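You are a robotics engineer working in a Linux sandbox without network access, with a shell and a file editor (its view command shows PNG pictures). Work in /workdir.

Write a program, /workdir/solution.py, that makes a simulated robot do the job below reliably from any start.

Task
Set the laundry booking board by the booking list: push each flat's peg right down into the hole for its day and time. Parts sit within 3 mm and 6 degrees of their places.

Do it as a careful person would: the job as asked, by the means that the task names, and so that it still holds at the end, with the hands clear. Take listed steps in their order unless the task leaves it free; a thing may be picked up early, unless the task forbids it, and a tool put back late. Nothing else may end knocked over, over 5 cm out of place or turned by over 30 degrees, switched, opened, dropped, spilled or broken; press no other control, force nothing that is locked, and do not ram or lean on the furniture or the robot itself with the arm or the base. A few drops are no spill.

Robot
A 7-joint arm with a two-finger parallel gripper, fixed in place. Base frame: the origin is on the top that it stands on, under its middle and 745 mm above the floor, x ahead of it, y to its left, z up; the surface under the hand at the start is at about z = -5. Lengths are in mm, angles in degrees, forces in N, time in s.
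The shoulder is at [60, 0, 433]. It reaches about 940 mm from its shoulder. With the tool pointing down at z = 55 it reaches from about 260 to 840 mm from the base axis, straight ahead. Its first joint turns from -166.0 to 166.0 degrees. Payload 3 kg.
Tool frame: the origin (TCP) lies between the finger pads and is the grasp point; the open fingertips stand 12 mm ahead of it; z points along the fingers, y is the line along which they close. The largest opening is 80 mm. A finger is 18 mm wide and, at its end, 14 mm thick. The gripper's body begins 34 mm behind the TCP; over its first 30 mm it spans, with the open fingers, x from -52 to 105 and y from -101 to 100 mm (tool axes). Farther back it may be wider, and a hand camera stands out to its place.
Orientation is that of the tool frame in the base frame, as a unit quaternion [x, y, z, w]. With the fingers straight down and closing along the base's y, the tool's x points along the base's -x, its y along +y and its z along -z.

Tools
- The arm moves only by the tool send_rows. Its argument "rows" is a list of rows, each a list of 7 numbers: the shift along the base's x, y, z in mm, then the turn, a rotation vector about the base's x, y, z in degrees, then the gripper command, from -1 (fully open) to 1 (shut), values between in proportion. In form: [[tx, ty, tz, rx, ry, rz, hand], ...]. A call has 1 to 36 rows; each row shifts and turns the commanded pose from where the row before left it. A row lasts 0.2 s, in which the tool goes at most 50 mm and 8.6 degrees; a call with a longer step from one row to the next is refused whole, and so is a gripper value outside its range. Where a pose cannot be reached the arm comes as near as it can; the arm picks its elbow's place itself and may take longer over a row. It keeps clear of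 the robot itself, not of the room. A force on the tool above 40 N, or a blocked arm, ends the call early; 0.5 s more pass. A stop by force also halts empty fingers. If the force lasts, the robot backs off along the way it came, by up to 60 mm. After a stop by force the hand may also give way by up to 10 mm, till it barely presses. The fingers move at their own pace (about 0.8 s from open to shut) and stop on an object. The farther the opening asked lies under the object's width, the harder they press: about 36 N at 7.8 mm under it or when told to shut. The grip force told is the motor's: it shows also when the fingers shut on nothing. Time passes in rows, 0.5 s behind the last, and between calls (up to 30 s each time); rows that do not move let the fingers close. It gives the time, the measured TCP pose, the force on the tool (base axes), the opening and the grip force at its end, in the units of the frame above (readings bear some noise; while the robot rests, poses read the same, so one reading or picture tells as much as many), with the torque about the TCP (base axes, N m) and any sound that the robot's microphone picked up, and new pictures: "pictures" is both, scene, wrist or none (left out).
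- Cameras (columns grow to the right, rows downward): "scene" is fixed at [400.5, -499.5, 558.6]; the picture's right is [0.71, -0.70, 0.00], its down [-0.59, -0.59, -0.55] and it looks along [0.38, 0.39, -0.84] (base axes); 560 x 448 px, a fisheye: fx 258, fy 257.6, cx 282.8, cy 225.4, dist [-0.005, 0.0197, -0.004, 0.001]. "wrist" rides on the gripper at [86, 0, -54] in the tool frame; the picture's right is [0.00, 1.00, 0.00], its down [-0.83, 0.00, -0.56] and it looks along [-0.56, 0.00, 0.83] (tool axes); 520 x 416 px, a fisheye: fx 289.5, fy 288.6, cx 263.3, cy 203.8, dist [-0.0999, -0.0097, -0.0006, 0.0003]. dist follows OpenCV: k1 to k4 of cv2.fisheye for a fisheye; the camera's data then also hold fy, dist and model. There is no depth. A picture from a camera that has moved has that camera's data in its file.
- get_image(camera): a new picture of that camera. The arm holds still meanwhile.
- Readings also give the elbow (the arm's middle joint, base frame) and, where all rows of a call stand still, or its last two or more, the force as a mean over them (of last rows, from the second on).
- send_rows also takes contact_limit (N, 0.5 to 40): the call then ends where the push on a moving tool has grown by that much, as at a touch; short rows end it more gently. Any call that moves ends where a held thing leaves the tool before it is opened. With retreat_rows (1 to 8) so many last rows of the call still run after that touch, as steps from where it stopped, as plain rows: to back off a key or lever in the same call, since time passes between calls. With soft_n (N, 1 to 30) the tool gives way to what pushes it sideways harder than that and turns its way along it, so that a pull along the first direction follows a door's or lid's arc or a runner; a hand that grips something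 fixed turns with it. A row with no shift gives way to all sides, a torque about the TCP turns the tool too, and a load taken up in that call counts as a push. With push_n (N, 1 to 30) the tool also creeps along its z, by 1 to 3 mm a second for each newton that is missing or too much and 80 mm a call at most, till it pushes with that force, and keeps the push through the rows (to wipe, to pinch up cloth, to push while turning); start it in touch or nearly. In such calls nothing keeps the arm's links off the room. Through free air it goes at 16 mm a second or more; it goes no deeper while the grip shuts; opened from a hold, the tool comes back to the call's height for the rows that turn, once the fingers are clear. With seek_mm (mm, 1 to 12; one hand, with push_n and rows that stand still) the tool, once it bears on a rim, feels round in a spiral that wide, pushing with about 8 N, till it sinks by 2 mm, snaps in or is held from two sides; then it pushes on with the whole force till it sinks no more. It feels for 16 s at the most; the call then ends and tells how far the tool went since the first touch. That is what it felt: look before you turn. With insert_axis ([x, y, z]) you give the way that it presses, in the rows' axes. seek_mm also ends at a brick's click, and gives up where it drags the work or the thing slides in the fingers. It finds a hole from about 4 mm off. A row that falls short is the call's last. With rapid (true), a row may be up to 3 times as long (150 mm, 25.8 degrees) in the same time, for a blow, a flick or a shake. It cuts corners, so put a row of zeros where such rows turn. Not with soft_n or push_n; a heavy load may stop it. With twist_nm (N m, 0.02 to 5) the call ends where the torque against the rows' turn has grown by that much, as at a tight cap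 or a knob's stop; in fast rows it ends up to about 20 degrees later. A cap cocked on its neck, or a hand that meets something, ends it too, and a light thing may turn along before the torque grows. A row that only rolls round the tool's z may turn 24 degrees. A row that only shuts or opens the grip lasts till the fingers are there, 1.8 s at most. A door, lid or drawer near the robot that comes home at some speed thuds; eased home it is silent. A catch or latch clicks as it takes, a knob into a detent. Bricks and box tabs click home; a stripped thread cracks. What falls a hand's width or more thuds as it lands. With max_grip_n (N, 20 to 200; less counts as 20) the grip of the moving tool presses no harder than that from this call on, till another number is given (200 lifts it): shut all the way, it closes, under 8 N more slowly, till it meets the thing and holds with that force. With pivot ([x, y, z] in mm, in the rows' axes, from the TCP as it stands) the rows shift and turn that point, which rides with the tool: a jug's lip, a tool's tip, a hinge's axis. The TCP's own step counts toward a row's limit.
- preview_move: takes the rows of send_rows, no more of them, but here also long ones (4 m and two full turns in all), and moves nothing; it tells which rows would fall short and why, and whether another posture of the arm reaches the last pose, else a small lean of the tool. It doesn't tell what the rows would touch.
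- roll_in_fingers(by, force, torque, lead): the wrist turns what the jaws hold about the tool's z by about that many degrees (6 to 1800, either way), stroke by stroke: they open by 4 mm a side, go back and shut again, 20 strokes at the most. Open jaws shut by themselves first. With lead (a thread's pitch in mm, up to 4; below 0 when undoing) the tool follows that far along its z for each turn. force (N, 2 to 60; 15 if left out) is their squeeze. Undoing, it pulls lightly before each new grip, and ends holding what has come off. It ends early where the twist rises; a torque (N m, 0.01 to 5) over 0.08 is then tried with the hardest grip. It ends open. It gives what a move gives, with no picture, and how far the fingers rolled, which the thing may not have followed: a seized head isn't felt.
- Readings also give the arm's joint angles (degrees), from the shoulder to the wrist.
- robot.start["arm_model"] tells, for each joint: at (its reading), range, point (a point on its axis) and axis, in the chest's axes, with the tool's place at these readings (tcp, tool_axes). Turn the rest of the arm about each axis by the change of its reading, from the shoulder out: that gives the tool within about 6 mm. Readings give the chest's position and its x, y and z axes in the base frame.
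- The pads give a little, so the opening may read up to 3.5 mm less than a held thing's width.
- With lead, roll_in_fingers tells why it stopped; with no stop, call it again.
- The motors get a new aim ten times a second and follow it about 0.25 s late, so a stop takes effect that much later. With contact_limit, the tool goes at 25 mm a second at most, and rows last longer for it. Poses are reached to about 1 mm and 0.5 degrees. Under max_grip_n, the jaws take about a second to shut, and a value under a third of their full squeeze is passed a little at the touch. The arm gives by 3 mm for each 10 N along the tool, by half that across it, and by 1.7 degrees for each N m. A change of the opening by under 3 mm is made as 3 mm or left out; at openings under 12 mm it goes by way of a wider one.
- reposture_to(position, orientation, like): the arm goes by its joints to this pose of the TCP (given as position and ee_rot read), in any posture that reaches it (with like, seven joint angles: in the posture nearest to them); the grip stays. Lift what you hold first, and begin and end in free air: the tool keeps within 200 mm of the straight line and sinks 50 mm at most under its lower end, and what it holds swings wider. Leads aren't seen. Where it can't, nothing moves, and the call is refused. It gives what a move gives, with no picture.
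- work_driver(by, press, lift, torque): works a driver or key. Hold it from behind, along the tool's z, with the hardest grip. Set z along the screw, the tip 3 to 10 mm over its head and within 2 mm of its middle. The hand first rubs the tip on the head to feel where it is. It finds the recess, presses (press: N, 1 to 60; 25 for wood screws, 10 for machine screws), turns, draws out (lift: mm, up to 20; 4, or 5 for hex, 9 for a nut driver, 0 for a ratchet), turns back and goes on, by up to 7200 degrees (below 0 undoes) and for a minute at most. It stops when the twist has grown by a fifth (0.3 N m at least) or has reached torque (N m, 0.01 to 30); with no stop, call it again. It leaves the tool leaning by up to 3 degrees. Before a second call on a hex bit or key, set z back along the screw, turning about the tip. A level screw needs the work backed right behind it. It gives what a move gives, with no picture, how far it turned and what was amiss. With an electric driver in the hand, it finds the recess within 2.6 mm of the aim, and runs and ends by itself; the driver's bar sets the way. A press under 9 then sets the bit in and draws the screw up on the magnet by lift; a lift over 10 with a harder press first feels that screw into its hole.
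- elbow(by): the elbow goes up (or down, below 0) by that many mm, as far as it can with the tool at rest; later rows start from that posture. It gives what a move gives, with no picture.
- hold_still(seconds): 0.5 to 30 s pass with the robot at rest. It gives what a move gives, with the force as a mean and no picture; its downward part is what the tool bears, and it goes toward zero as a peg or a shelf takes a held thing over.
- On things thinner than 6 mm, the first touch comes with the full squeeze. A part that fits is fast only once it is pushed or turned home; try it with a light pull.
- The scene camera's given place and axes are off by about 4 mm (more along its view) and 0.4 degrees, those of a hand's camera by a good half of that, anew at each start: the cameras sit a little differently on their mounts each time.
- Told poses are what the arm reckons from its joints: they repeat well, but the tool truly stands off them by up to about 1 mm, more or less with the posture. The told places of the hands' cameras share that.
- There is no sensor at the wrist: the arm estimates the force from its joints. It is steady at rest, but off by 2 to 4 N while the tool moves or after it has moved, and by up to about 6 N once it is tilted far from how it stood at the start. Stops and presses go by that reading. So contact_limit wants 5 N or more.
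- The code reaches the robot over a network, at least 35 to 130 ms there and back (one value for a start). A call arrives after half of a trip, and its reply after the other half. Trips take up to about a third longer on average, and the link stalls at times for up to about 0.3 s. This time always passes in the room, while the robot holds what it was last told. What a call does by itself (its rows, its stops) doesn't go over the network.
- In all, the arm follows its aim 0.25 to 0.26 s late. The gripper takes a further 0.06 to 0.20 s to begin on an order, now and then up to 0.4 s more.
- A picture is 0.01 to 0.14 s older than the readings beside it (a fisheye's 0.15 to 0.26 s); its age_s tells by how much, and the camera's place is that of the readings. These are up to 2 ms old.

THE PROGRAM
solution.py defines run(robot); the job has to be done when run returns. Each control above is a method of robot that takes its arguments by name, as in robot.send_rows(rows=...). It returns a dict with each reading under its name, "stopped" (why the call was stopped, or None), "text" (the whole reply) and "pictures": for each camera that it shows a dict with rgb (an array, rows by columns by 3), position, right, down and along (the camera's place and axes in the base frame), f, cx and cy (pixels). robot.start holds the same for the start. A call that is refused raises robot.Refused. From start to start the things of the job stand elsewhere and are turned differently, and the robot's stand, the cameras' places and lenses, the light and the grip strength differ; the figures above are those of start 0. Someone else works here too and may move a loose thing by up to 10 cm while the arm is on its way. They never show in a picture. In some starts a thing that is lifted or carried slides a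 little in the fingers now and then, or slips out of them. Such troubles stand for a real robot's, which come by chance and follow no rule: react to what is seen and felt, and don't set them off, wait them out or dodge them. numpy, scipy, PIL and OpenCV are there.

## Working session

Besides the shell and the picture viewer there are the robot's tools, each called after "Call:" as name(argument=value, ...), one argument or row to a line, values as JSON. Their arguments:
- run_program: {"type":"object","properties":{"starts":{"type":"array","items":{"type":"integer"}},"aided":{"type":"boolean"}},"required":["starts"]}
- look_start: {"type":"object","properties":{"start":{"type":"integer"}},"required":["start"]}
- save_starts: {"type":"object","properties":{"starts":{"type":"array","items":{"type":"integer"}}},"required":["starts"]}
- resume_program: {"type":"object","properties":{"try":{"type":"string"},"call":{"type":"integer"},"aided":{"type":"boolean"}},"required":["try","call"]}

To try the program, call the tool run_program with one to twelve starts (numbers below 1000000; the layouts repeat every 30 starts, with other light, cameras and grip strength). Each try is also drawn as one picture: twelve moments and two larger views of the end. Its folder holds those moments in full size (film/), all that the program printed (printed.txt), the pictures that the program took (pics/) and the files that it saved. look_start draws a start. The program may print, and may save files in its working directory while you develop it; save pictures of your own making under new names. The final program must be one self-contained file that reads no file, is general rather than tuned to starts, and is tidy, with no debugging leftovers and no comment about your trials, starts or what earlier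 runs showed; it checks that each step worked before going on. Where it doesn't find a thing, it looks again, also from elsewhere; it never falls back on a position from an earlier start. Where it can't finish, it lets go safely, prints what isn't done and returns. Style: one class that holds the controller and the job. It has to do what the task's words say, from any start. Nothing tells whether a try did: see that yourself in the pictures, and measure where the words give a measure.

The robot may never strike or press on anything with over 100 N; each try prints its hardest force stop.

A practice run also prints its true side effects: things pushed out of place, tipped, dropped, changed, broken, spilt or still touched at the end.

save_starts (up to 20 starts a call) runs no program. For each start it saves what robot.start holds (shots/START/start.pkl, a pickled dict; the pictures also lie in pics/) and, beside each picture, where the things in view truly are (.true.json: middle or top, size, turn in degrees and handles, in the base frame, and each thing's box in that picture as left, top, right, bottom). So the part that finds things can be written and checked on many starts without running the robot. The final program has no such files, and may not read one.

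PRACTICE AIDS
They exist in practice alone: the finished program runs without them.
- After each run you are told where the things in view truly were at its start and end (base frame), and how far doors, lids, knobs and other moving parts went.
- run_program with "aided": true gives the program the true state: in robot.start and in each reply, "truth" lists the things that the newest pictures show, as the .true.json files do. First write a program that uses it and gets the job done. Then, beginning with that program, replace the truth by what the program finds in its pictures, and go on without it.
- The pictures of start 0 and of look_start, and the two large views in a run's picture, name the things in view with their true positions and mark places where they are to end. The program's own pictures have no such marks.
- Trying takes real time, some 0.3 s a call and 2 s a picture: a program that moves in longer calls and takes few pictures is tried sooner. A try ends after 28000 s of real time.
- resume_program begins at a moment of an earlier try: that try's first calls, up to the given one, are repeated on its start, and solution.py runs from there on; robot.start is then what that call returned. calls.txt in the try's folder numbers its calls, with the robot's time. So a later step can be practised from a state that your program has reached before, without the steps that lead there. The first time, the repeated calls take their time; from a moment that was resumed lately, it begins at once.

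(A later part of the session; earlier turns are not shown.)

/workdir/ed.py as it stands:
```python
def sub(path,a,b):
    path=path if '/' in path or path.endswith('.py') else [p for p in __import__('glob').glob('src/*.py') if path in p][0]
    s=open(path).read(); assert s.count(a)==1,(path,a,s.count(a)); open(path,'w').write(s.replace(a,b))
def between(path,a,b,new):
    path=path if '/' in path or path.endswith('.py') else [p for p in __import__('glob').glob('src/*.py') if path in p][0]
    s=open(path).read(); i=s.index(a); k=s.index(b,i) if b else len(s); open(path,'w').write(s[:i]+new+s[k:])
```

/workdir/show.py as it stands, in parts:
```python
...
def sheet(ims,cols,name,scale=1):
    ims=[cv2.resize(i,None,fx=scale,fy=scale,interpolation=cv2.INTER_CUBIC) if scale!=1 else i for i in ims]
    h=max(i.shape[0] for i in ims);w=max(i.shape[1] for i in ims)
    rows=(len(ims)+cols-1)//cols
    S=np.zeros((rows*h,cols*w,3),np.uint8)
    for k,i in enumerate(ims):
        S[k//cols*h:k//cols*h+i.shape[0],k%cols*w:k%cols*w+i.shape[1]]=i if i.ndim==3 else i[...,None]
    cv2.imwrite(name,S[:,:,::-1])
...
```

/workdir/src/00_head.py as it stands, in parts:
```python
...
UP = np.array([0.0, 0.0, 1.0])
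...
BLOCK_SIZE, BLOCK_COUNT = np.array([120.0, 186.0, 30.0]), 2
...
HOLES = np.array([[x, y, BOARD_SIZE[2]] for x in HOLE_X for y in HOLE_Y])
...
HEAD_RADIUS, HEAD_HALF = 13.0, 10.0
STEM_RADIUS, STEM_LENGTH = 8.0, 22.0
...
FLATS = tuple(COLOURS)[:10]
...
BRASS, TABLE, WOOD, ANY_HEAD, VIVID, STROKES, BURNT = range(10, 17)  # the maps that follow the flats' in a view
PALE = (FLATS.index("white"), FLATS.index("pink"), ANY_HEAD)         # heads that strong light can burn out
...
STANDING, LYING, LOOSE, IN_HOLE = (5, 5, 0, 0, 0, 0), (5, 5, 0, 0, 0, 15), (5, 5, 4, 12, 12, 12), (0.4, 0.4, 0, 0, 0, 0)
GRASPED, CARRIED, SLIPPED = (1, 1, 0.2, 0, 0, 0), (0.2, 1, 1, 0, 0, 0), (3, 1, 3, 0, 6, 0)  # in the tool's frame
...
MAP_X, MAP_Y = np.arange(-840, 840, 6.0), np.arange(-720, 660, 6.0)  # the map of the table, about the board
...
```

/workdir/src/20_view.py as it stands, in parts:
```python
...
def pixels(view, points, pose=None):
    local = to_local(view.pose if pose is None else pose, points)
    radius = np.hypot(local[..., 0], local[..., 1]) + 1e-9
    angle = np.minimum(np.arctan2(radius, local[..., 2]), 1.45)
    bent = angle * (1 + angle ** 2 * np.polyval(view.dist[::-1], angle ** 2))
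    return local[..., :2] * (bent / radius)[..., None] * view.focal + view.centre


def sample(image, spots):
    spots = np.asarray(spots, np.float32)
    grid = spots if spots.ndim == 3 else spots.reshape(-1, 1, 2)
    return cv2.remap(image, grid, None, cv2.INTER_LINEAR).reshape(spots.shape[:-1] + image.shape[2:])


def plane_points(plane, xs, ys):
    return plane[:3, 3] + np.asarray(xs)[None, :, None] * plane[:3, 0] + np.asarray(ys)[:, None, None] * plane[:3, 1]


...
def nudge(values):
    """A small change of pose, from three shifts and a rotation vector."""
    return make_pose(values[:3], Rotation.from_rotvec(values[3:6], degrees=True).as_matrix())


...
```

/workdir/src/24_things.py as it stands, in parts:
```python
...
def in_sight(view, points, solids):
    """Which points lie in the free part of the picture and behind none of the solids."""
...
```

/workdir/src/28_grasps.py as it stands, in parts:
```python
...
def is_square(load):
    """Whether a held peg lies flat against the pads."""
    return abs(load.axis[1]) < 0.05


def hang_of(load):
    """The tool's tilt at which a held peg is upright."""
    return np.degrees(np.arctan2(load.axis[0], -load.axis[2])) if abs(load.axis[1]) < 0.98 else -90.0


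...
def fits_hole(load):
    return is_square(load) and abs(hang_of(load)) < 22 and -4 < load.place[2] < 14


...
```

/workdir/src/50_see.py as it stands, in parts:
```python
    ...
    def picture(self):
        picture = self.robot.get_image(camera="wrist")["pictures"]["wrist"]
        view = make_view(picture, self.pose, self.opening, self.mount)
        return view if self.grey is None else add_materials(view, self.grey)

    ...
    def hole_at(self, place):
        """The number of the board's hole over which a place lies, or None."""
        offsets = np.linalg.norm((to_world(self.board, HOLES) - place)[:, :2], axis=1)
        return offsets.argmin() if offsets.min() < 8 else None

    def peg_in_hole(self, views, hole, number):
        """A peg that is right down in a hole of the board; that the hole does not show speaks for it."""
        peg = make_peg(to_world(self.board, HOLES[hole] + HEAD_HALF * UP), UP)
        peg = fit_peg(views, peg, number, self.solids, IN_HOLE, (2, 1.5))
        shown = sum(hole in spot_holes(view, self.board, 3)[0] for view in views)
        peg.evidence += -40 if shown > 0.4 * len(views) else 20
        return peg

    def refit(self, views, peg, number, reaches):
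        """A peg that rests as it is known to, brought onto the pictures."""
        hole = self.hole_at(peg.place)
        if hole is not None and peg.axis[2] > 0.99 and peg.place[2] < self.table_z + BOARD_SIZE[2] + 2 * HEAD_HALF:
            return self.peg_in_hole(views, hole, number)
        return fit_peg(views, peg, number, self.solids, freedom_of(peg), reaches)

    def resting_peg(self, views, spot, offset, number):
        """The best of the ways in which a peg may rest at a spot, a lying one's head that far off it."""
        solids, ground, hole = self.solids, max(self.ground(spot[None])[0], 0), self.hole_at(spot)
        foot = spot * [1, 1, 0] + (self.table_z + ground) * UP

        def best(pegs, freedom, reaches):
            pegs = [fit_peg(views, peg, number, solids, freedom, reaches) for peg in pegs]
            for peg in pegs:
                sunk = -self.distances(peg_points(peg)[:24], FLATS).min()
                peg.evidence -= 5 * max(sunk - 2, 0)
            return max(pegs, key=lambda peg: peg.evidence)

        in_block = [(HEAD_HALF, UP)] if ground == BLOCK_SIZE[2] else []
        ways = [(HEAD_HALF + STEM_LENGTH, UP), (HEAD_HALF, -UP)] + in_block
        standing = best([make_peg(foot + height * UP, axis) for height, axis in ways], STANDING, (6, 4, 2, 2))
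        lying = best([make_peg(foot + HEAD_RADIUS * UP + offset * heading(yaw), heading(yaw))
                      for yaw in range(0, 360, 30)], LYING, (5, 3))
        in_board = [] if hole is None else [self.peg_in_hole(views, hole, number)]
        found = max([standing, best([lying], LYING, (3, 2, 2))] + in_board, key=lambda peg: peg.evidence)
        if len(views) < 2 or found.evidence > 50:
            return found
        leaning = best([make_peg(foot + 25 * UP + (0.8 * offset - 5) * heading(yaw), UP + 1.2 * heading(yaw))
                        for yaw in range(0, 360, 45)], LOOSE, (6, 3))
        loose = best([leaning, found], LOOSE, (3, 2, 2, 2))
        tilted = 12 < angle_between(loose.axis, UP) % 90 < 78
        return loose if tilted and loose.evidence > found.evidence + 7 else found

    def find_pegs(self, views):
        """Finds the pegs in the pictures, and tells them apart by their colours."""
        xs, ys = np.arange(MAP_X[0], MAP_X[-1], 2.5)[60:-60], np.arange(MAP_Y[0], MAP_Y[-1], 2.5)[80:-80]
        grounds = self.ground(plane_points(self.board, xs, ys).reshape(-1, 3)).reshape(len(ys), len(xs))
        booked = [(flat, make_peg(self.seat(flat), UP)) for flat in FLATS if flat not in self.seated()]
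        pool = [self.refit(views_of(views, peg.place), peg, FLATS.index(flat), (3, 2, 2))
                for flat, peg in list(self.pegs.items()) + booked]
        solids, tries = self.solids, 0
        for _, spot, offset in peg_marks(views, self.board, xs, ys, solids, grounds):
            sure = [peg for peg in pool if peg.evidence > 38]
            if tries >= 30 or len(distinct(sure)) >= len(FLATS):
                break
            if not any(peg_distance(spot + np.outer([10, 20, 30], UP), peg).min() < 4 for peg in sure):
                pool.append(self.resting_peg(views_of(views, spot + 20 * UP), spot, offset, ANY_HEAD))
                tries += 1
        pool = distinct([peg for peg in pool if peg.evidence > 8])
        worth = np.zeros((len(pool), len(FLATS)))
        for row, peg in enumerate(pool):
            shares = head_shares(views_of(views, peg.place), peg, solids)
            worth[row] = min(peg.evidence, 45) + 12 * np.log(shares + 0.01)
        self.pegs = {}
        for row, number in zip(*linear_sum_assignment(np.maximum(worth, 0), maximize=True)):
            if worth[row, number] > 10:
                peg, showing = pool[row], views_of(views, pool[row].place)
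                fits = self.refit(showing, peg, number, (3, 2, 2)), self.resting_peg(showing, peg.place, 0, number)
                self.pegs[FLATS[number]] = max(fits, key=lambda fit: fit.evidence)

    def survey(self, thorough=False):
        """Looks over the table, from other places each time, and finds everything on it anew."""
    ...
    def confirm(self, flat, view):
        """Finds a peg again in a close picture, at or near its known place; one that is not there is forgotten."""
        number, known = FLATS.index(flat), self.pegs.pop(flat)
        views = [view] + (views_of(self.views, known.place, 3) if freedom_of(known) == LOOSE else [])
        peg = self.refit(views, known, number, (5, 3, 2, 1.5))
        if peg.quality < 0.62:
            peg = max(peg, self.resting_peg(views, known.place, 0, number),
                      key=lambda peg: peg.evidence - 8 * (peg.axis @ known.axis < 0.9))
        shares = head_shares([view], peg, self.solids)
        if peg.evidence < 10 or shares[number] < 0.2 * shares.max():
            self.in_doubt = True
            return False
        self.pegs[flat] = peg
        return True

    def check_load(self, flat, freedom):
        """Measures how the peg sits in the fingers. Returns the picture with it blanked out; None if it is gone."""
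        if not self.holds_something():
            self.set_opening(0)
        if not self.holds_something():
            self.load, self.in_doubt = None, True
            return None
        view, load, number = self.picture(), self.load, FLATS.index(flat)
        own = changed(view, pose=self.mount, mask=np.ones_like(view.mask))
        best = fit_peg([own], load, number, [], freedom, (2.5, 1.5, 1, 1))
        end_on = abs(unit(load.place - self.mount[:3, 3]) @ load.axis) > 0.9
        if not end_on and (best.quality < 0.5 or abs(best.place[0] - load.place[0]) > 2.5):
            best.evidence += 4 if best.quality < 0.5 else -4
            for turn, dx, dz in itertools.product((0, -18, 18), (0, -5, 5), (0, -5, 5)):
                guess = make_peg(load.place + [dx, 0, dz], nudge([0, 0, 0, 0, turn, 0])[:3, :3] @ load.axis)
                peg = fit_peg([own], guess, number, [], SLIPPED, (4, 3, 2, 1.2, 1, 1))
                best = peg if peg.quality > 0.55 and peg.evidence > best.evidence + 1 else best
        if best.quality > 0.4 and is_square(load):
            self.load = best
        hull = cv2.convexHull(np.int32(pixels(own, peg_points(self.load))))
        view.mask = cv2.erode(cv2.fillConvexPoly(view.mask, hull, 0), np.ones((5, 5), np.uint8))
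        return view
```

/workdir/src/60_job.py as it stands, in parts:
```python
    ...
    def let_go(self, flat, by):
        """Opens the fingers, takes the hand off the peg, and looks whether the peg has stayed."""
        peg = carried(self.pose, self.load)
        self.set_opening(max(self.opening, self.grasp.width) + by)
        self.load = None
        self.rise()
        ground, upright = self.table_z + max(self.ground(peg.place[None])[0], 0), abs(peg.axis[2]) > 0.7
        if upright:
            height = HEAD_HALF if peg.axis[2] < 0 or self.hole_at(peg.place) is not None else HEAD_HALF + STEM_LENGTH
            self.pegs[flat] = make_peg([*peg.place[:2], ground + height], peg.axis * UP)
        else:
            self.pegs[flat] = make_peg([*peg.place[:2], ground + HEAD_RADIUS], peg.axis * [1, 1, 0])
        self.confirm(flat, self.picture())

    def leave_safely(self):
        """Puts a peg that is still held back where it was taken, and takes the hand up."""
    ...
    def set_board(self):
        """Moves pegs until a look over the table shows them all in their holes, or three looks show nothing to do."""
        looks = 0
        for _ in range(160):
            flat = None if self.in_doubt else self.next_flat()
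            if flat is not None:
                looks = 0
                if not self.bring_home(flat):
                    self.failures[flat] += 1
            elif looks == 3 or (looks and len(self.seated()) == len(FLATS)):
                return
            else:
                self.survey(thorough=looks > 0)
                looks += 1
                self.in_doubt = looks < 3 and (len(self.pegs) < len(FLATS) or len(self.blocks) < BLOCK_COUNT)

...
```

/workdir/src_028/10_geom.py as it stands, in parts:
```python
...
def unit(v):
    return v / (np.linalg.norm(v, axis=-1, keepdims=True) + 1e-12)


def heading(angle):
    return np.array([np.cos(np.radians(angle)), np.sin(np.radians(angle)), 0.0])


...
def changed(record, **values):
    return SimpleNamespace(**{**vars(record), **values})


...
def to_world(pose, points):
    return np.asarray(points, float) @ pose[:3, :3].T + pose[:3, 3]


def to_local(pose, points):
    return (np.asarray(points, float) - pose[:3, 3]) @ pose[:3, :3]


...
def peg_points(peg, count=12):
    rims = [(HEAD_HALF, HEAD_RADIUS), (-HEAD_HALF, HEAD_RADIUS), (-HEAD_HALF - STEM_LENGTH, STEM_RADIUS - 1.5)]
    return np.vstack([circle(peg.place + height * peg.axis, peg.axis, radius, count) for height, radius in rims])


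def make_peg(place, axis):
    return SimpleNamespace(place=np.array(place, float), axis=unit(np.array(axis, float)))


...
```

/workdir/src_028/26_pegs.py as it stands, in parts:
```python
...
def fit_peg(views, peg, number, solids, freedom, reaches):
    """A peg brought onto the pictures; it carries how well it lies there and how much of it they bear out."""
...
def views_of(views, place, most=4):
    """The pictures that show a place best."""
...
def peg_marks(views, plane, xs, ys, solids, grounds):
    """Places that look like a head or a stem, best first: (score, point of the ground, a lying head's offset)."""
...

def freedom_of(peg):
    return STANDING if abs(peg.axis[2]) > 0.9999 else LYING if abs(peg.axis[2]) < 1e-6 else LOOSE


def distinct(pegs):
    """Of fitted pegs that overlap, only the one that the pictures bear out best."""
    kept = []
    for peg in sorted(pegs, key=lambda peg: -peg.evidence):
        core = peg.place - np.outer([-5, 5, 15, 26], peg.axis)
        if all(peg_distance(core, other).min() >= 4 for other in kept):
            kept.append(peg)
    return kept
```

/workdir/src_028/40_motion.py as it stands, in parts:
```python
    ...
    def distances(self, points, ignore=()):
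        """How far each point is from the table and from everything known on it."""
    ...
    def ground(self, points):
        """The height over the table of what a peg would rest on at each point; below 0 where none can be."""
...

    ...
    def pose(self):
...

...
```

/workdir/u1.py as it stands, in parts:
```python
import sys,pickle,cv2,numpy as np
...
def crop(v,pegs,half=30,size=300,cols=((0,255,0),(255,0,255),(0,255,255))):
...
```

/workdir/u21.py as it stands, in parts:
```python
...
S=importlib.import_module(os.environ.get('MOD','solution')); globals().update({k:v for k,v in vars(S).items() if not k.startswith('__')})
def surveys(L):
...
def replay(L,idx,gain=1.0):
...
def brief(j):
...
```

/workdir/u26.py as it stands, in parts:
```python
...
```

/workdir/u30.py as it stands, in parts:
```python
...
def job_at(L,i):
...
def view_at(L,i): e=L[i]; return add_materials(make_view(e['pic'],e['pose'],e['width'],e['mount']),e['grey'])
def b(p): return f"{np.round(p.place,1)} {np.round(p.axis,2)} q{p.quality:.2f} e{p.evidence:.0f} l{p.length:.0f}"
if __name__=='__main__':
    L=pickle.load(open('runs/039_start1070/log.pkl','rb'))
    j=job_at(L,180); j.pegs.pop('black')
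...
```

```bash
cd /workdir; cat > u33.py <<'E'
from u30 import *
L=pickle.load(open('runs/039_start1070/log.pkl','rb'))
A=surveys(L); a=A[-1]
j=replay(L,a); print(brief(j))
views=j.views
xs, ys = np.arange(MAP_X[0], MAP_X[-1], 2.5)[60:-60], np.arange(MAP_Y[0], MAP_Y[-1], 2.5)[80:-80]
grounds = j.ground(plane_points(j.board, xs, ys).reshape(-1, 3)).reshape(len(ys), len(xs))
M=peg_marks(views,j.board,xs,ys,j.solids,grounds)
for k,(s,spot,off) in enumerate(M[:70]):
    near=[f for f,p in j.pegs.items() if np.linalg.norm((p.place-spot)[:2])<30]
    d=np.linalg.norm((to_world(j.board,HOLES)-spot)[:,:2],axis=1)
    print(k,round(float(s),2),np.round(to_local(j.board,spot)),off,near,'hole',d.argmin(),round(d.min()))
W=views_of(views,np.array([444,-124,40.]))
best=max((fit_peg(W,make_peg([444,-124,40.5],heading(y)),6,j.solids,LYING,(5,3,2,2)) for y in range(0,360,30)),key=lambda p:p.evidence); print(b(best))
sheet([crop(v,[best],36,300) for v in W],4,'v/s.png')
E
python u33.py
python - <<'E'
import glob,re,numpy as np
Q=[];S=[]
for f in sorted(glob.glob('/workdir/runs/02[5-9]*/log.txt')+glob.glob('/workdir/runs/03*/log.txt')):
    T=open(f).read().split('\n'); run=f[14:-8]
    last=max([i for i,l in enumerate(T) if 'survey ->' in l] or [0])
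    for i,l in enumerate(T):
        m=re.search(r'p(\d+) load (.*) -> \[(.*)\] (\S+) q([\d.]+) w([\d.]+)',l)
        if m and abs(float(m[4]))<22: Q.append((float(m[5]),run,m[1]))
        m=re.search(r'^      (\w+) peg\[(.*?)\]\[(.*?)\] q([\d.]+) e(-?\d+) l(\d+)',l)
        if m and i>last and m[1] not in('white','pink'): S.append((float(m[4]),int(m[5]),run,m[1]))
print(len(Q),sorted(Q)[:14]); print(sorted(S)[:12])
E
```

```text
blocks [[489, 100], [497, -505]] missing []
   red*e52 yellow*e57 blue*e63 green*e59 white*e19 orange*e57 black*e15 pink*e40 purple*e73 brown*e55
0 0.82 [510. 365.   0.] 0 [] hole 18 477
1 0.72 [467. 362.   0.] 0 [] hole 18 446
2 0.64 [ 33. -78.  32.] 0 ['red'] hole 11 3
3 0.61 [-107.   33.   32.] 0 ['yellow'] hole 0 1
4 0.56 [-15. -22.  32.] 0 ['orange'] hole 7 1
5 0.52 [170. -75.  32.] 0 ['pink'] hole 20 2
6 0.51 [123. -23.  32.] 0 ['blue'] hole 16 1
7 0.5 [-308.  330.    0.] 0 [] hole 0 359
8 0.48 [75. 28. 32.] 21.0 ['black'] hole 12 5
9 0.45 [-105.  -22.   32.] 0 ['purple'] hole 1 3
10 0.42 [-60. -78.  32.] 0 ['green'] hole 5 3
11 0.38 [25. 30. 32.] 0 ['brown'] hole 9 5
12 0.36 [-318.  -97.   30.] 0 [] hole 2 211
13 0.33 [200. -85.   0.] 0 [] hole 20 33
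14 0.33 [80. 37. 32.] 0 ['black'] hole 12 7
15 0.33 [395. 342.   0.] 0 [] hole 18 385
16 0.31 [-588. -345.    0.] 0 [] hole 2 550
17 0.31 [625. 185.   0.] 0 [] hole 18 482
18 0.31 [425. 380.   0.] 0 [] hole 18 433
19 0.31 [  90. -458.    0.] 0 [] hole 14 382
20 0.3 [  95. -440.    0.] 0 [] hole 14 364
21 0.3 [-565. -342.    0.] 0 [] hole 2 529
22 0.29 [-260.  -65.   30.] 0 [] hole 2 152
23 0.29 [ 100. -423.    0.] 0 [] hole 17 347
24 0.28 [-545. -337.    0.] 0 [] hole 2 509
25 0.28 [-333.   25.   30.] 0 [] hole 0 225
26 0.27 [312. 340.   0.] 0 [] hole 18 340
27 0.27 [203.  45.   0.] 0 [] hole 18 37
28 0.27 [203. -43.   0.] 0 [] hole 19 40
29 0.26 [345. 342.   0.] 0 [] hole 18 357
30 0.25 [-270.  318.    0.] 0 [] hole 0 328
31 0.24 [-325.  -37.   30.] 0 [] hole 1 218
32 0.24 [258. -75.  30.] 0 [] hole 20 90
33 0.24 [ 70. -75.  32.] 0 [] hole 14 6
34 0.23 [118. -75.  32.] 0 [] hole 17 5
35 0.23 [338.  35.  30.] 0 [] hole 18 170
36 0.22 [-268.    0.   30.] 0 [] hole 1 161
37 0.21 [168. -23.  32.] 0 [] hole 19 1
38 0.21 [-18.  30.  32.] 0 [] hole 6 2
39 0.21 [ 72. -22.  32.] 0 [] hole 13 4
40 0.21 [-155.   30.   32.] 0 [] hole 0 47
41 0.21 [-268.  303.    0.] 0 [] hole 0 314
42 0.2 [260. 338.   0.] 0 [] hole 18 319
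43 0.2 [-150.  -78.   32.] 0 [] hole 2 42
44 0.2 [280.  60.  30.] 0 [] hole 18 115
45 0.2 [-63.  30.  32.] 0 [] hole 3 2
46 0.2 [-265.  290.    0.] 0 [] hole 0 302
47 0.19 [-112.  -75.   32.] 0 [] hole 2 5
48 0.19 [275. -68.  30.] 0 [] hole 20 107
49 0.19 [610. 157.   0.] 0 [] hole 18 459
50 0.19 [-17. -75.  32.] 0 [] hole 8 2
51 0.18 [-535. -362.    0.] 0 [] hole 2 514
52 0.18 [-180.  -75.   32.] 0 [] hole 2 72
53 0.18 [-180.  -25.   32.] 0 [] hole 1 72
54 0.17 [-62. -22.  32.] 0 [] hole 4 1
55 0.17 [168.  30.  32.] 0 ['white'] hole 18 2
56 0.17 [338. -33.  30.] 0 [] hole 19 170
57 0.17 [-40. -23.  32.] 0 ['orange'] hole 4 22
58 0.17 [325. -28.  30.] 0 [] hole 19 157
59 0.17 [122.  30.  32.] 0 [] hole 15 2
60 0.16 [ 28. -22.  32.] 0 [] hole 10 3
61 0.16 [-148.  -22.   32.] 0 [] hole 1 40
62 0.15 [203. -13.   0.] 0 [] hole 19 36
63 0.15 [ 30. 148.   0.] 0 [] hole 9 116
64 0.15 [-648.   98.    0.] 0 [] hole 0 543
65 0.14 [-552. -372.    0.] 0 [] hole 2 534
66 0.14 [-25. 140.   0.] 0 [] hole 6 108
67 0.14 [223.  60.   0.] 0 [] hole 18 61
68 0.14 [112. 147.   0.] 0 [] hole 15 116
69 0.14 [-245.    0.   30.] 0 [] hole 1 139
[ 440.6 -118.4   40.5] [-0.5  0.8  0. ] q0.47 e10 l575
794 [(0.0, '039_start1070', '183'), (0.0, '039_start1070', '184'), (0.47, '029_start581', '88'), (0.54, '036_start1095', '36'), (0.54, '036_start1095', '65'), (0.55, '029_start581', '89'), (0.55, '036_start1095', '37'), (0.57, '039_start1083', '28'), (0.58, '027_start178', '34'), (0.58, '036_start1047', '20'), (0.59, '026_start135', '37'), (0.59, '036_start440', '89'), (0.6, '025_start133', '73'), (0.6, '026_start135', '16')]
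[(0.13, 15, '039_start1070', 'black'), (0.47, 46, '029_start581', 'black'), (0.54, 53, '036_start1117', 'black'), (0.55, 47, '026_start137', 'black'), (0.55, 53, '025_start125', 'black'), (0.56, 52, '039_start1070', 'red'), (0.57, 43, '036_start1047', 'orange'), (0.58, 57, '026_start135', 'black'), (0.62, 43, '039_start1083', 'orange'), (0.63, 55, '027_start178', 'black'), (0.63, 55, '027_start208', 'black'), (0.63, 62, '025_start122', 'black')]
```

View /workdir/v/s.png

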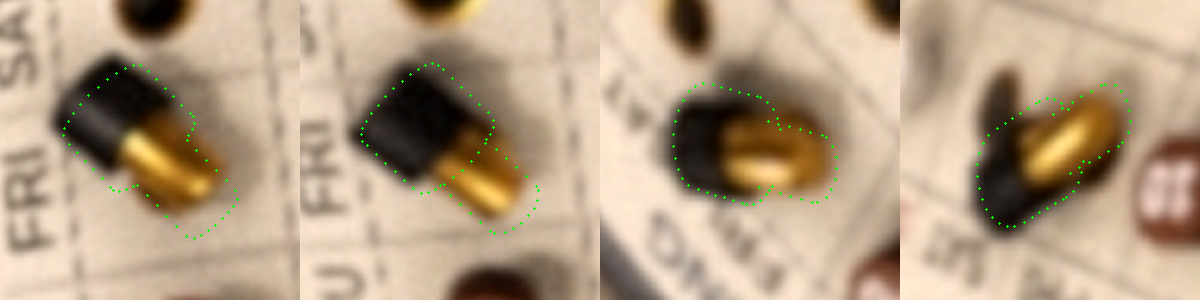

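```bash
cd /workdir; rm -rf src_039; cp -r src src_039; cat src/*.py > old039.py; cat ed.py; cat build.sh
cat > e40.py <<'E'
from ed import *
sub('26_pegs','''def freedom_of(peg):''','''def guessed_pegs(views, spot, number, solids, room, count=8):
    """Pegs near a spot, in any attitude, whose heads and stems the pictures show in their colours.

    The room is a function that tells how far points are from what a peg may rest on.
    """
    step, middle = 4.0, HEAD_HALF + STEM_LENGTH / 2
    cells = np.indices((27, 27, 27)).reshape(3, -1).T
    points = spot + step * (cells - 13)
    total, seen = np.zeros((2, len(points))), np.full(len(points), 0.3)
    for view in views:
        spots, visible = pixels(view, points), in_sight(view, points, solids)
        scale = view.focal[0] / np.linalg.norm(view.pose[:3, 3] - spot)
        for layer, material, size in zip(total, (number, BRASS), (20, 13)):
            layer += visible * sample(cv2.blur(view.materials[material], (int(size * scale) | 1,) * 2), spots) / 255
        seen += visible
    (heads, stems), gap = total / seen, room(points)
    stems[(gap < 4) | (gap > 26)] = -1
    places = np.flatnonzero((np.abs(cells - 13).max(1) <= 7) & (gap > 8) & (gap < 34))
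    axes = unit(np.array([heading(yaw) + np.tan(np.radians(rise)) * UP
                          for yaw in range(0, 360, 15) for rise in range(-60, 61, 15)]))
    score = heads[places, None] + stems[places[:, None] - np.int32(np.round(axes * middle / step)) @ [27 * 27, 27, 1]]
    pegs = []
    for _ in range(count if len(places) else 0):
        row, column = np.unravel_index(score.argmax(), score.shape)
        pegs.append(make_peg(points[places[row]], axes[column]))
        score[np.ix_(np.linalg.norm(points[places] - pegs[-1].place, axis=1) < 9, axes @ axes[column] > 0.8)] = -2
    return pegs


def freedom_of(peg):''')
between('50_see','        leaning = best([make_peg(foot + 25','    def find_pegs','''        guesses = guessed_pegs(views, foot + 35 * UP, number, solids, lambda points: self.distances(points, FLATS))
        loose = best([best(guesses + [found], LOOSE, (5, 3))], LOOSE, (3, 2, 2, 2))
        loose.evidence -= 7
        return max(found, loose, self.refit(views, self.settled(loose), number, (3, 2, 2)),
                   key=lambda peg: peg.evidence)

''')
sub('50_see','''    def resting_peg(''','''    def settled(self, peg):
        """A peg as it comes to rest on what is under it, standing or lying, whichever it is nearer to."""
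        ground = self.table_z + max(self.ground(peg.place[None])[0], 0)
        if abs(peg.axis[2]) < 0.7:
            return make_peg([*peg.place[:2], ground + HEAD_RADIUS], peg.axis * [1, 1, 0])
        height = HEAD_HALF if peg.axis[2] < 0 or self.hole_at(peg.place) is not None else HEAD_HALF + STEM_LENGTH
        return make_peg([*peg.place[:2], ground + height], peg.axis * UP)

    def resting_peg(''')
between('60_job','        ground, upright = self.table_z','        self.confirm(flat, self.picture())','''        self.pegs[flat] = self.settled(peg)
''')
sub('50_see','''        peg.evidence += -40 if shown > 0.4 * len(views) else 20
''','''        peg.evidence += -40 if shown > 0.4 * len(views) or peg.quality < (0.18 if number in PALE else 0.35) else 20
''')
E
python e40.py; ./build.sh; sed -n '/def resting_peg/,/def find_pegs/p' src/50_see.py; sed -n '/def let_go/,/def leave_safely/p' src/60_job.py
```

```text
def sub(path,a,b):
    path=path if '/' in path or path.endswith('.py') else [p for p in __import__('glob').glob('src/*.py') if path in p][0]
    s=open(path).read(); assert s.count(a)==1,(path,a,s.count(a)); open(path,'w').write(s.replace(a,b))
def between(path,a,b,new):
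    path=path if '/' in path or path.endswith('.py') else [p for p in __import__('glob').glob('src/*.py') if path in p][0]
    s=open(path).read(); i=s.index(a); k=s.index(b,i) if b else len(s); open(path,'w').write(s[:i]+new+s[k:])
#!/bin/bash
cd /workdir; cat src/*.py > solution.py
if [ "$1" != final ]; then cat dev_tail.py >> solution.py; fi
python -c "import solution" && wc -l solution.py
1899 solution.py
    def resting_peg(self, views, spot, offset, number):
        """The best of the ways in which a peg may rest at a spot, a lying one's head that far off it."""
        solids, ground, hole = self.solids, max(self.ground(spot[None])[0], 0), self.hole_at(spot)
        foot = spot * [1, 1, 0] + (self.table_z + ground) * UP

        def best(pegs, freedom, reaches):
            pegs = [fit_peg(views, peg, number, solids, freedom, reaches) for peg in pegs]
            for peg in pegs:
                sunk = -self.distances(peg_points(peg)[:24], FLATS).min()
                peg.evidence -= 5 * max(sunk - 2, 0)
            return max(pegs, key=lambda peg: peg.evidence)

        in_block = [(HEAD_HALF, UP)] if ground == BLOCK_SIZE[2] else []
        ways = [(HEAD_HALF + STEM_LENGTH, UP), (HEAD_HALF, -UP)] + in_block
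        standing = best([make_peg(foot + height * UP, axis) for height, axis in ways], STANDING, (6, 4, 2, 2))
        lying = best([make_peg(foot + HEAD_RADIUS * UP + offset * heading(yaw), heading(yaw))
                      for yaw in range(0, 360, 30)], LYING, (5, 3))
        in_board = [] if hole is None else [self.peg_in_hole(views, hole, number)]
        found = max([standing, best([lying], LYING, (3, 2, 2))] + in_board, key=lambda peg: peg.evidence)
        if len(views) < 2 or found.evidence > 50:
            return found
        guesses = guessed_pegs(views, foot + 35 * UP, number, solids, lambda points: self.distances(points, FLATS))
        loose = best([best(guesses + [found], LOOSE, (5, 3))], LOOSE, (3, 2, 2, 2))
        loose.evidence -= 7
        return max(found, loose, self.refit(views, self.settled(loose), number, (3, 2, 2)),
                   key=lambda peg: peg.evidence)

    def find_pegs(self, views):
    def let_go(self, flat, by):
        """Opens the fingers, takes the hand off the peg, and looks whether the peg has stayed."""
        peg = carried(self.pose, self.load)
        self.set_opening(max(self.opening, self.grasp.width) + by)
        self.load = None
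        self.rise()
        self.pegs[flat] = self.settled(peg)
        self.confirm(flat, self.picture())

    def leave_safely(self):
```

```bash
cd /workdir; cat > e41.py <<'E'
from ed import *
between('50_see','        loose.evidence -= 7','    def find_pegs','''        loose.evidence -= 7
        level = self.settled(loose)
        return max(found, loose, best([level], freedom_of(level), (3, 2, 2)), key=lambda peg: peg.evidence)

''')
E
python e41.py; ./build.sh; (python u21.py runs/039_start1070 1 2 3 4 5 > v/a.txt &  python u21.py runs/039_start1070 6 7 8 9 0 > v/b.txt; wait); cat v/a.txt v/b.txt
```

```text
1899 solution.py
1 28 8 30s blocks [[489, 100], [497, -505]] missing []
   red[433,-542,35]a1.0e57 yellow[665,72,5]a-1.0e57 blue[670,-467,5]a-1.0e34 green*e70 white[306,146,5]a-1.0e54 orange[382,63,27]a1.0e51 black[547,-412,39]a0.5e58 pink[502,207,8]a0.0e62 purple*e72 brown*e60
2 74 8 31s blocks [[490, 101], [496, -507]] missing []
   red*e57 yellow*e46 blue*e66 green*e65 white[307,146,5]a-1.0e43 orange*e59 black[547,-413,38]a0.5e48 pink[524,201,8]a0.0e61 purple*e63 brown*e60
3 89 8 34s blocks [[490, 101], [497, -506]] missing []
   red*e56 yellow*e53 blue*e61 green*e50 white[499,300,8]a0.0e69 orange*e43 black[547,-412,39]a0.5e60 pink[523,201,8]a0.0e58 purple*e62 brown*e45
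4 97 15 52s blocks [[497, -507], [490, 100]] missing []
   red*e59 yellow*e62 blue*e66 green*e70 white[501,299,8]a0.0e41 orange*e62 black[549,-411,42]a0.7e53 pink[524,200,8]a0.0e70 purple*e63 brown*e59
5 113 8 30s blocks [[490, 99], [497, -505]] missing []
   red*e54 yellow*e55 blue*e54 green*e54 white[499,299,8]a0.0e75 orange*e54 black[547,-413,42]a0.6e59 pink[523,199,8]a0.0e69 purple*e63 brown*e43
6 123 8 48s blocks [[489, 100], [496, -504]] missing []
   red*e49 yellow*e42 blue*e72 green*e63 white[499,300,8]a0.0e68 orange*e51 black[551,-410,32]a0.5e50 pink[550,186,5]a-1.0e48 purple*e47 brown*e58
7 133 8 57s blocks [[497, -507], [490, 100]] missing []
   red*e77 yellow*e58 blue*e63 green*e54 white[504,298,8]a0.0e49 orange*e63 black[548,-415,36]a0.6e43 pink[551,186,5]a-1.0e42 purple*e71 brown*e55
8 144 9 38s blocks [[497, -506], [489, 100]] missing []
   red*e74 yellow*e62 blue*e75 green*e65 white[504,297,8]a0.0e52 orange*e55 black[547,-414,41]a0.5e54 pink[608,248,5]a-1.0e41 purple*e68 brown*e57
9 187 8 45s blocks [[489, 100], [497, -505]] missing []
   red*e52 yellow*e57 blue*e63 green*e59 white*e19 orange*e57 black[439,-120,52]a0.7e23 pink*e40 purple*e73 brown*e55
0 6 8 36s blocks [[490, 101], [497, -504]] missing []
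   red[434,-542,35]a1.0e60 yellow[665,71,5]a-1.0e44 blue[669,-467,5]a-1.0e29 green[499,-538,35]a1.0e66 white[306,147,5]a-1.0e42 orange[382,63,27]a1.0e42 black[563,-533,35]a1.0e50 pink[502,207,8]a0.0e68 purple[490,69,35]a1.0e50 brown[461,-476,35]a1.0e34
```

```bash
cd /workdir; cat > u34.py <<'E'
from u30 import *
L=pickle.load(open('runs/039_start1070/log.pkl','rb'))
A=surveys(L); a=A[-1]
j=job_at(L,a[-1]); j.pegs.pop('black',None)
ims=[]
for W in (views_of([view_at(L,i) for i in a],np.array([444,-124,40.])), [view_at(L,i) for i in (184,185,186)]):
    t=time.time(); G=guessed_pegs(W,np.array([444,-124,62.]),6,j.solids,lambda p:j.distances(p,FLATS)); print(time.time()-t)
    F=[fit_peg(W,g,6,j.solids,LOOSE,(5,3,3,2,2)) for g in G]
    for g,f in zip(G,F): print(np.round(g.place),np.round(g.axis,2),'->',b(f))
    best=max(F,key=lambda p:p.evidence)
    ims+=[crop(v,[best],36,300) for v in W]
sheet(ims,4,'v/s.png')
E
python u34.py
```

```text
0.1397085189819336
[ 436. -116.   42.] [-0.7  0.7  0.3] -> [ 436.1 -115.9   35.8] [-0.6  0.8 -0.1] q0.66 e35 l541
[ 440. -112.   50.] [-0.4  0.8  0.5] -> [ 438.  -112.9   42.6] [-0.5  0.8  0.2] q0.61 e31 l585
[ 444. -112.   38.] [-0.2  0.9  0.3] -> [ 440.8 -110.9   34.5] [-0.3  0.9  0.1] q0.54 e17 l496
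[ 444. -116.   58.] [-0.1  0.5  0.9] -> [ 440.9 -115.4   58.7] [-0.3  0.6  0.7] q0.51 e21 l583
[ 440. -116.   38.] [-0.6  0.6 -0.5] -> [ 437.  -116.5   36.4] [-0.6  0.7 -0.4] q0.59 e25 l539
[ 436. -120.   54.] [-0.6  0.3  0.7] -> [ 439.1 -120.2   51.4] [-0.5  0.5  0.7] q0.58 e32 l589
[ 448. -116.   46.] [-0.2  0.8  0.5] -> [ 443.3 -116.3   47.8] [-0.3  0.8  0.6] q0.53 e24 l564
[ 432. -108.   38.] [-0.7  0.7  0. ] -> [ 434.8 -108.5   41.4] [-0.5  0.8  0.1] q0.47 e11 l576
0.10994982719421387
[ 436. -116.   42.] [-0.7  0.7  0.3] -> [ 436.6 -116.3   38.4] [-0.6  0.8  0. ] q0.87 e67 l430
[ 440. -120.   50.] [-0.6  0.6  0.5] -> [ 440.8 -119.1   48.6] [-0.4  0.6  0.7] q0.62 e44 l419
[ 444. -112.   46.] [-0.2  0.9  0.3] -> [ 439.2 -115.4   41.9] [-0.5  0.8  0.2] q0.65 e37 l438
[ 440. -116.   38.] [-0.4  0.8 -0.5] -> [ 438.1 -118.    41.1] [-0.6  0.7 -0.4] q0.70 e41 l412
[ 444. -116.   58.] [-0.2  0.7  0.7] -> [ 440.6 -117.3   54. ] [-0.4  0.7  0.6] q0.55 e27 l417
[ 432. -124.   38.] [-0.9  0.5  0. ] -> [ 432.6 -120.9   37.4] [-0.8  0.6 -0. ] q0.57 e24 l425
[ 448. -108.   54.] [0.  0.9 0.5] -> [ 447.5 -109.4   60.6] [-0.   0.9  0.5] q0.44 e6 l391
[ 448. -116.   38.] [-0.2  0.9  0.3] -> [ 446.1 -112.2   37.4] [-0.2  1.   0. ] q0.53 e18 l415
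```

View /workdir/v/s.png

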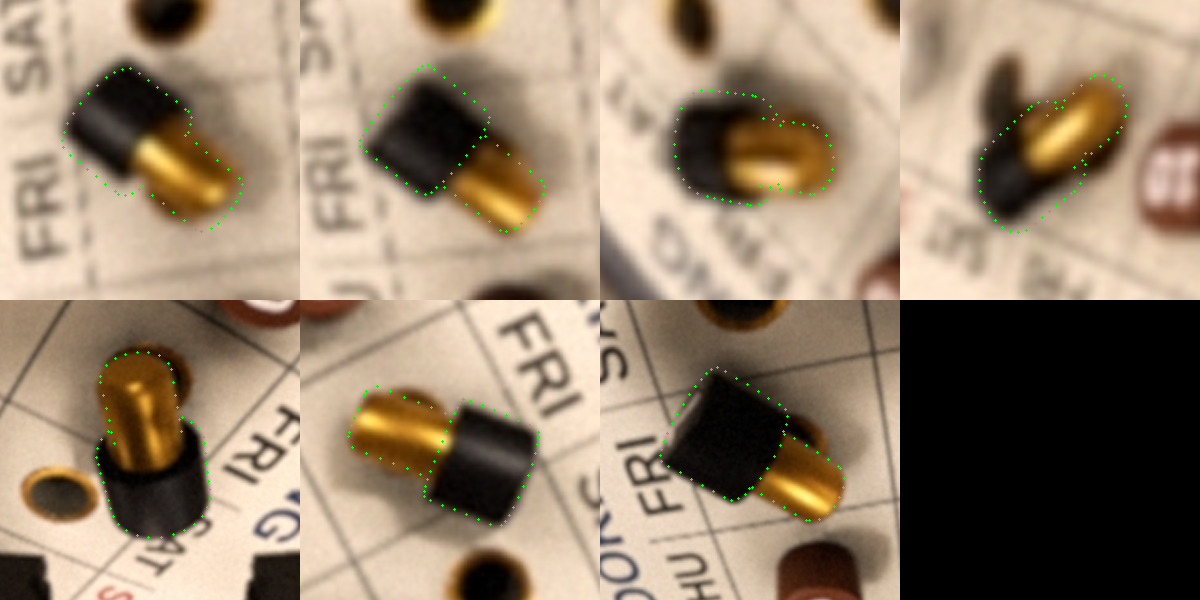

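```bash
cd /workdir; cat > e42.py <<'E'
from ed import *
between('50_see','        def best(pegs, freedom, reaches):','    def find_pegs','''        def best(pegs, *rounds, freedom=None):
            for reaches in rounds:
                pegs = [fit_peg(views, peg, number, solids, freedom or freedom_of(peg), reaches) for peg in pegs]
                for peg in pegs:
                    sunk = -self.distances(peg_points(peg)[:24], FLATS).min()
                    peg.evidence -= 5 * max(sunk - 2, 0)
                pegs = [strongest(pegs)]
            return pegs[0]

        in_block = [(HEAD_HALF, UP)] if ground == BLOCK_SIZE[2] else []
        ways = [(HEAD_HALF + STEM_LENGTH, UP), (HEAD_HALF, -UP)] + in_block
        standing = best([make_peg(foot + height * UP, axis) for height, axis in ways], (6, 4, 2, 2))
        lying = best([make_peg(foot + HEAD_RADIUS * UP + offset * heading(yaw), heading(yaw))
                      for yaw in range(0, 360, 30)], (5, 3), (3, 2, 2))
        found = strongest([standing, lying] + ([] if hole is None else [self.peg_in_hole(views, hole, number)]))
        if found.evidence > 50:
            return found
        guesses = guessed_pegs(views, foot + 35 * UP, number, solids, lambda points: self.distances(points, FLATS))
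        if len(views) > 1:
            loose = best(guesses + [found], (5, 3), (3, 2, 2, 2), freedom=LOOSE)
            found, guesses = strongest([found, changed(loose, evidence=loose.evidence - 7)]), guesses[:3] + [loose]
        return strongest([found, best([self.settled(peg) for peg in guesses + [standing]], (5, 3), (3, 2, 2))])

''')
sub('26_pegs','''def distinct(pegs):''','''def strongest(pegs):
    return max(pegs, key=lambda peg: peg.evidence)


def distinct(pegs):''')
sub('50_see','''                fits = self.refit(showing, peg, number, (3, 2, 2)), self.resting_peg(showing, peg.place, 0, number)
                self.pegs[FLATS[number]] = max(fits, key=lambda fit: fit.evidence)
''','''                self.pegs[FLATS[number]] = strongest([self.refit(showing, peg, number, (3, 2, 2)),
                                                      self.resting_peg(showing, peg.place, 0, number)])
''')
sub('50_see','''        if peg.evidence < 10 or shares[number] < 0.2 * shares.max():''','''        if peg.evidence < max(24 - 3 * self.failures[flat], 10) or shares[number] < 0.2 * shares.max():''')
between('50_see','        if not end_on and (best.quality < 0.5','        hull = cv2.convexHull(np.int32(pixels(own','''        if is_square(load) and not end_on and (best.quality < 0.5 or abs(best.place[0] - load.place[0]) > 2.5):
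            best.evidence += 4 if best.quality < 0.5 else -4
            for turns in ((0, -18, 18), range(40, 321, 20)):
                for turn, dx, dz in itertools.product(turns, (0, -5, 5), (0, -5, 5)):
                    guess = make_peg(load.place + [dx, 0, dz], nudge([0, 0, 0, 0, turn, 0])[:3, :3] @ load.axis)
                    peg = fit_peg([own], guess, number, [], SLIPPED, (4, 3, 2, 1.2, 1, 1))
                    best = peg if peg.quality > 0.55 and peg.evidence > best.evidence + 1 else best
                if best.quality > 0.4:
                    break
        if best.quality > 0.4 and is_square(load):
            self.load = best
        elif best.quality < 0.3 and fits_hole(load):
            self.leave_safely()
            return None
''')
sub('50_see','''"""Measures how the peg sits in the fingers. Returns the picture with it blanked out; None if it is gone."""''','''"""Measures how the peg sits in the fingers. Returns the picture with it blanked out.

        Returns None if it is gone, or was put back for not being upright as it was thought to be.
        """''')
E
python e42.py; ./build.sh; cat > u35.py <<'E'
from u30 import *
L=pickle.load(open('runs/039_start1070/log.pkl','rb'))
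for i in (141,163,164,180,181,184,185,186):
    j=job_at(L,i); t=time.time(); k=j.pegs['black']; j.views=[view_at(L,n) for n in [a for a in surveys(L) if a[0]<i][-1]]
    r=j.confirm('black',view_at(L,i)); print(i,r,np.round(k.place),b(j.pegs['black']) if r else None,round(time.time()-t,1))
for i in (182,183):
    j=job_at(L,i); j.state['grip_force']=30; j.picture=lambda: view_at(L,i); j.leave_safely=lambda: print('put back'); t=time.time()
    j.check_load('black',GRASPED); print(i,np.round(j.load.place,1),hang_of(j.load),getattr(j.load,'quality',0),round(time.time()-t,1))
E
python u35.py > v/a.txt & python u21.py runs/039_start1070 9 4; wait; cat v/a.txt
```

```text
1913 solution.py
9 187 8 59s blocks [[489, 100], [497, -505]] missing []
   red*e52 yellow*e57 blue*e63 green*e59 white*e19 orange*e57 black[94,209,27]a1.0e34 pink*e40 purple*e73 brown*e55
4 97 15 49s blocks [[497, -507], [490, 100]] missing []
   red*e59 yellow*e62 blue*e66 green*e70 white[501,299,8]a0.0e41 orange*e62 black[549,-411,42]a0.7e53 pink[524,200,8]a0.0e70 purple*e63 brown*e59
141 True [ 552. -427.   19.] [ 547.9 -414.1   34.9] [-0.1  0.9  0.5] q0.73 e38 l479 3.2
163 True [ 554. -428.   27.] [ 548.2 -416.4   27.4] [0. 0. 1.] q0.73 e29 l82 2.7
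164 True [ 554. -429.   27.] [ 548.1 -426.2    5.4] [ 0.  0. -1.] q0.71 e26 l86 2.3
180 True [ 548. -426.    5.] [ 548.5 -417.4    8.4] [-0.1  1.   0. ] q0.75 e38 l110 2.8
181 True [ 550. -423.   27.] [ 547.1 -418.6   27.4] [0. 0. 1.] q0.49 e30 l133 2.2
184 True [ 449. -132.   37.] [ 438.  -117.8   40.4] [-0.6  0.8  0. ] q0.89 e66 l136 2.2
185 True [ 452. -134.   59.] [ 436.4 -114.6   40.4] [-0.6  0.8  0. ] q0.86 e70 l152 2.2
186 True [ 447. -132.   37.] [ 436.8 -115.    40.4] [-0.6  0.8  0. ] q0.79 e60 l153 2.4
182 [-7.1 -0.2  0. ] -98.21519734054803 0.6468291877521253 2.5
183 [-6.4 -0.   0.1] -99.15186202161424 0.6047646815204625 2.0
```

```bash
cd /workdir; cat > e43.py <<'E'
from ed import *
sub('50_see','''                    peg.evidence -= 5 * max(sunk - 2, 0)
''','''                    peg.evidence -= 5 * max(sunk - 2, 0) + 40 * (self.ground(peg.place[None])[0] < 0)
''')
E
python e43.py; ./build.sh; cat > u36.py <<'E'
from u30 import *
L=pickle.load(open('runs/039_start1070/log.pkl','rb'))
a=surveys(L)[9]
j=replay(L,a); print(brief(j))
p=make_peg([94,209,27],UP); W=views_of(j.views,p.place); q=j.pegs['black']
sheet([crop(v,[p],80,300) for v in W]+[crop(v,[q],36,300) for v in views_of(j.views,q.place)],4,'v/s.png')
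E
python u36.py
```

```text
1913 solution.py
blocks [[489, 100], [497, -505]] missing []
   red*e52 yellow*e57 blue*e63 green*e59 white*e19 orange*e57 black[437,-116,40]a0.0e36 pink*e40 purple*e73 brown*e55
```

View /workdir/v/s.png

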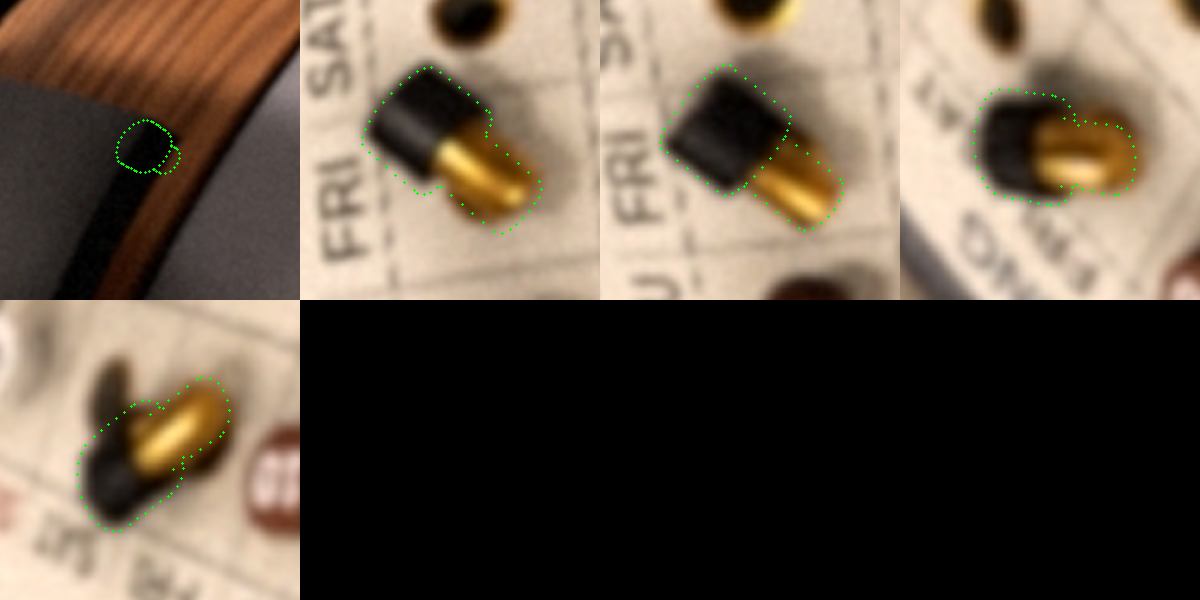

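```bash
cd /workdir; cat > e44.py <<'E'
from ed import *
sub('60_job','''                self.survey(thorough=looks > 0)
''','''                elusive = any(self.failures[flat] > 2 for flat in FLATS if flat not in self.pegs)
                self.survey(thorough=looks > 0 or elusive)
''')
E
python e44.py; ./build.sh; (timeout 1500 python u26.py 0 > v/r0.txt 2>&1 & timeout 1500 python u26.py 1 > v/r1.txt 2>&1; wait); cat v/r0.txt v/r1.txt
```

```text
1914 solution.py
Still running in the background as job /tmp/bash_jobs.1000/0f1ee7a8c1f2 (pid 28107).
```

```bash
cd /workdir; cat v/r0.txt v/r1.txt | cut -c1-150
```

```text
025_start120 0 2 missing [] [] min e 58
025_start120 1 2 missing [] [] min e 51
025_start125 0 2 missing [] [] min e 41
025_start125 5 2 missing [] [] min e 25
025_start127 0 2 missing [] [] min e 43
025_start127 3 2 missing [] [] min e 54
025_start129 0 2 missing [] [] min e 57
025_start129 1 2 missing [] [] min e 59
025_start133 0 2 missing [] [] min e 55
025_start133 2 2 missing [] [] min e 45
026_start135 0 2 missing [] ['black:[2.0, -3.0, 0.0]a1.0'] min e 41
026_start135 1 2 missing [] [] min e 27
026_start139 0 2 missing [] [] min e 53
026_start139 2 2 missing [] [] min e 39
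026_start143 0 2 missing [] [] min e 60
026_start143 1 2 missing [] [] min e 44
026_start148 0 2 missing [] [] min e 44
026_start148 1 2 missing [] ['black'] min e 44
026_start156 0 2 missing [] [] min e 34
026_start156 1 2 missing [] ['brown'] min e 33
027_start186 0 2 missing [] ['brown:[131.0, -267.0, 0.0]a0.3'] min e 22
027_start186 6 2 missing [] [] min e 39
027_start216 0 2 missing [] [] min e 14
027_start216 4 2 missing [] [] min e 49
025_start122 0 2 missing [] [] min e 37
025_start122 1 2 missing [] [] min e 26
025_start128 0 2 missing [] [] min e 54
025_start128 3 2 missing [] [] min e 45
025_start132 0 2 missing [] [] min e 50
025_start132 1 2 missing [] [] min e 52
026_start134 0 2 missing [] [] min e 54
026_start134 1 2 missing [] [] min e 45
026_start137 0 2 missing [] [] min e 29
026_start137 5 2 missing [] [] min e 20
026_start140 0 2 missing [] [] min e 48
026_start140 3 2 missing [] [] min e 32
026_start144 0 2 missing [] [] min e 50
026_start144 2 2 missing [] [] min e 32
026_start149 0 2 missing [] [] min e 46
026_start149 1 2 missing [] [] min e 57
027_start178 0 2 missing [] [] min e 44
027_start178 2 2 missing [] [] min e 31
027_start208 0 2 missing [] [] min e 39
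027_start208 2 2 missing [] [] min e 35
```

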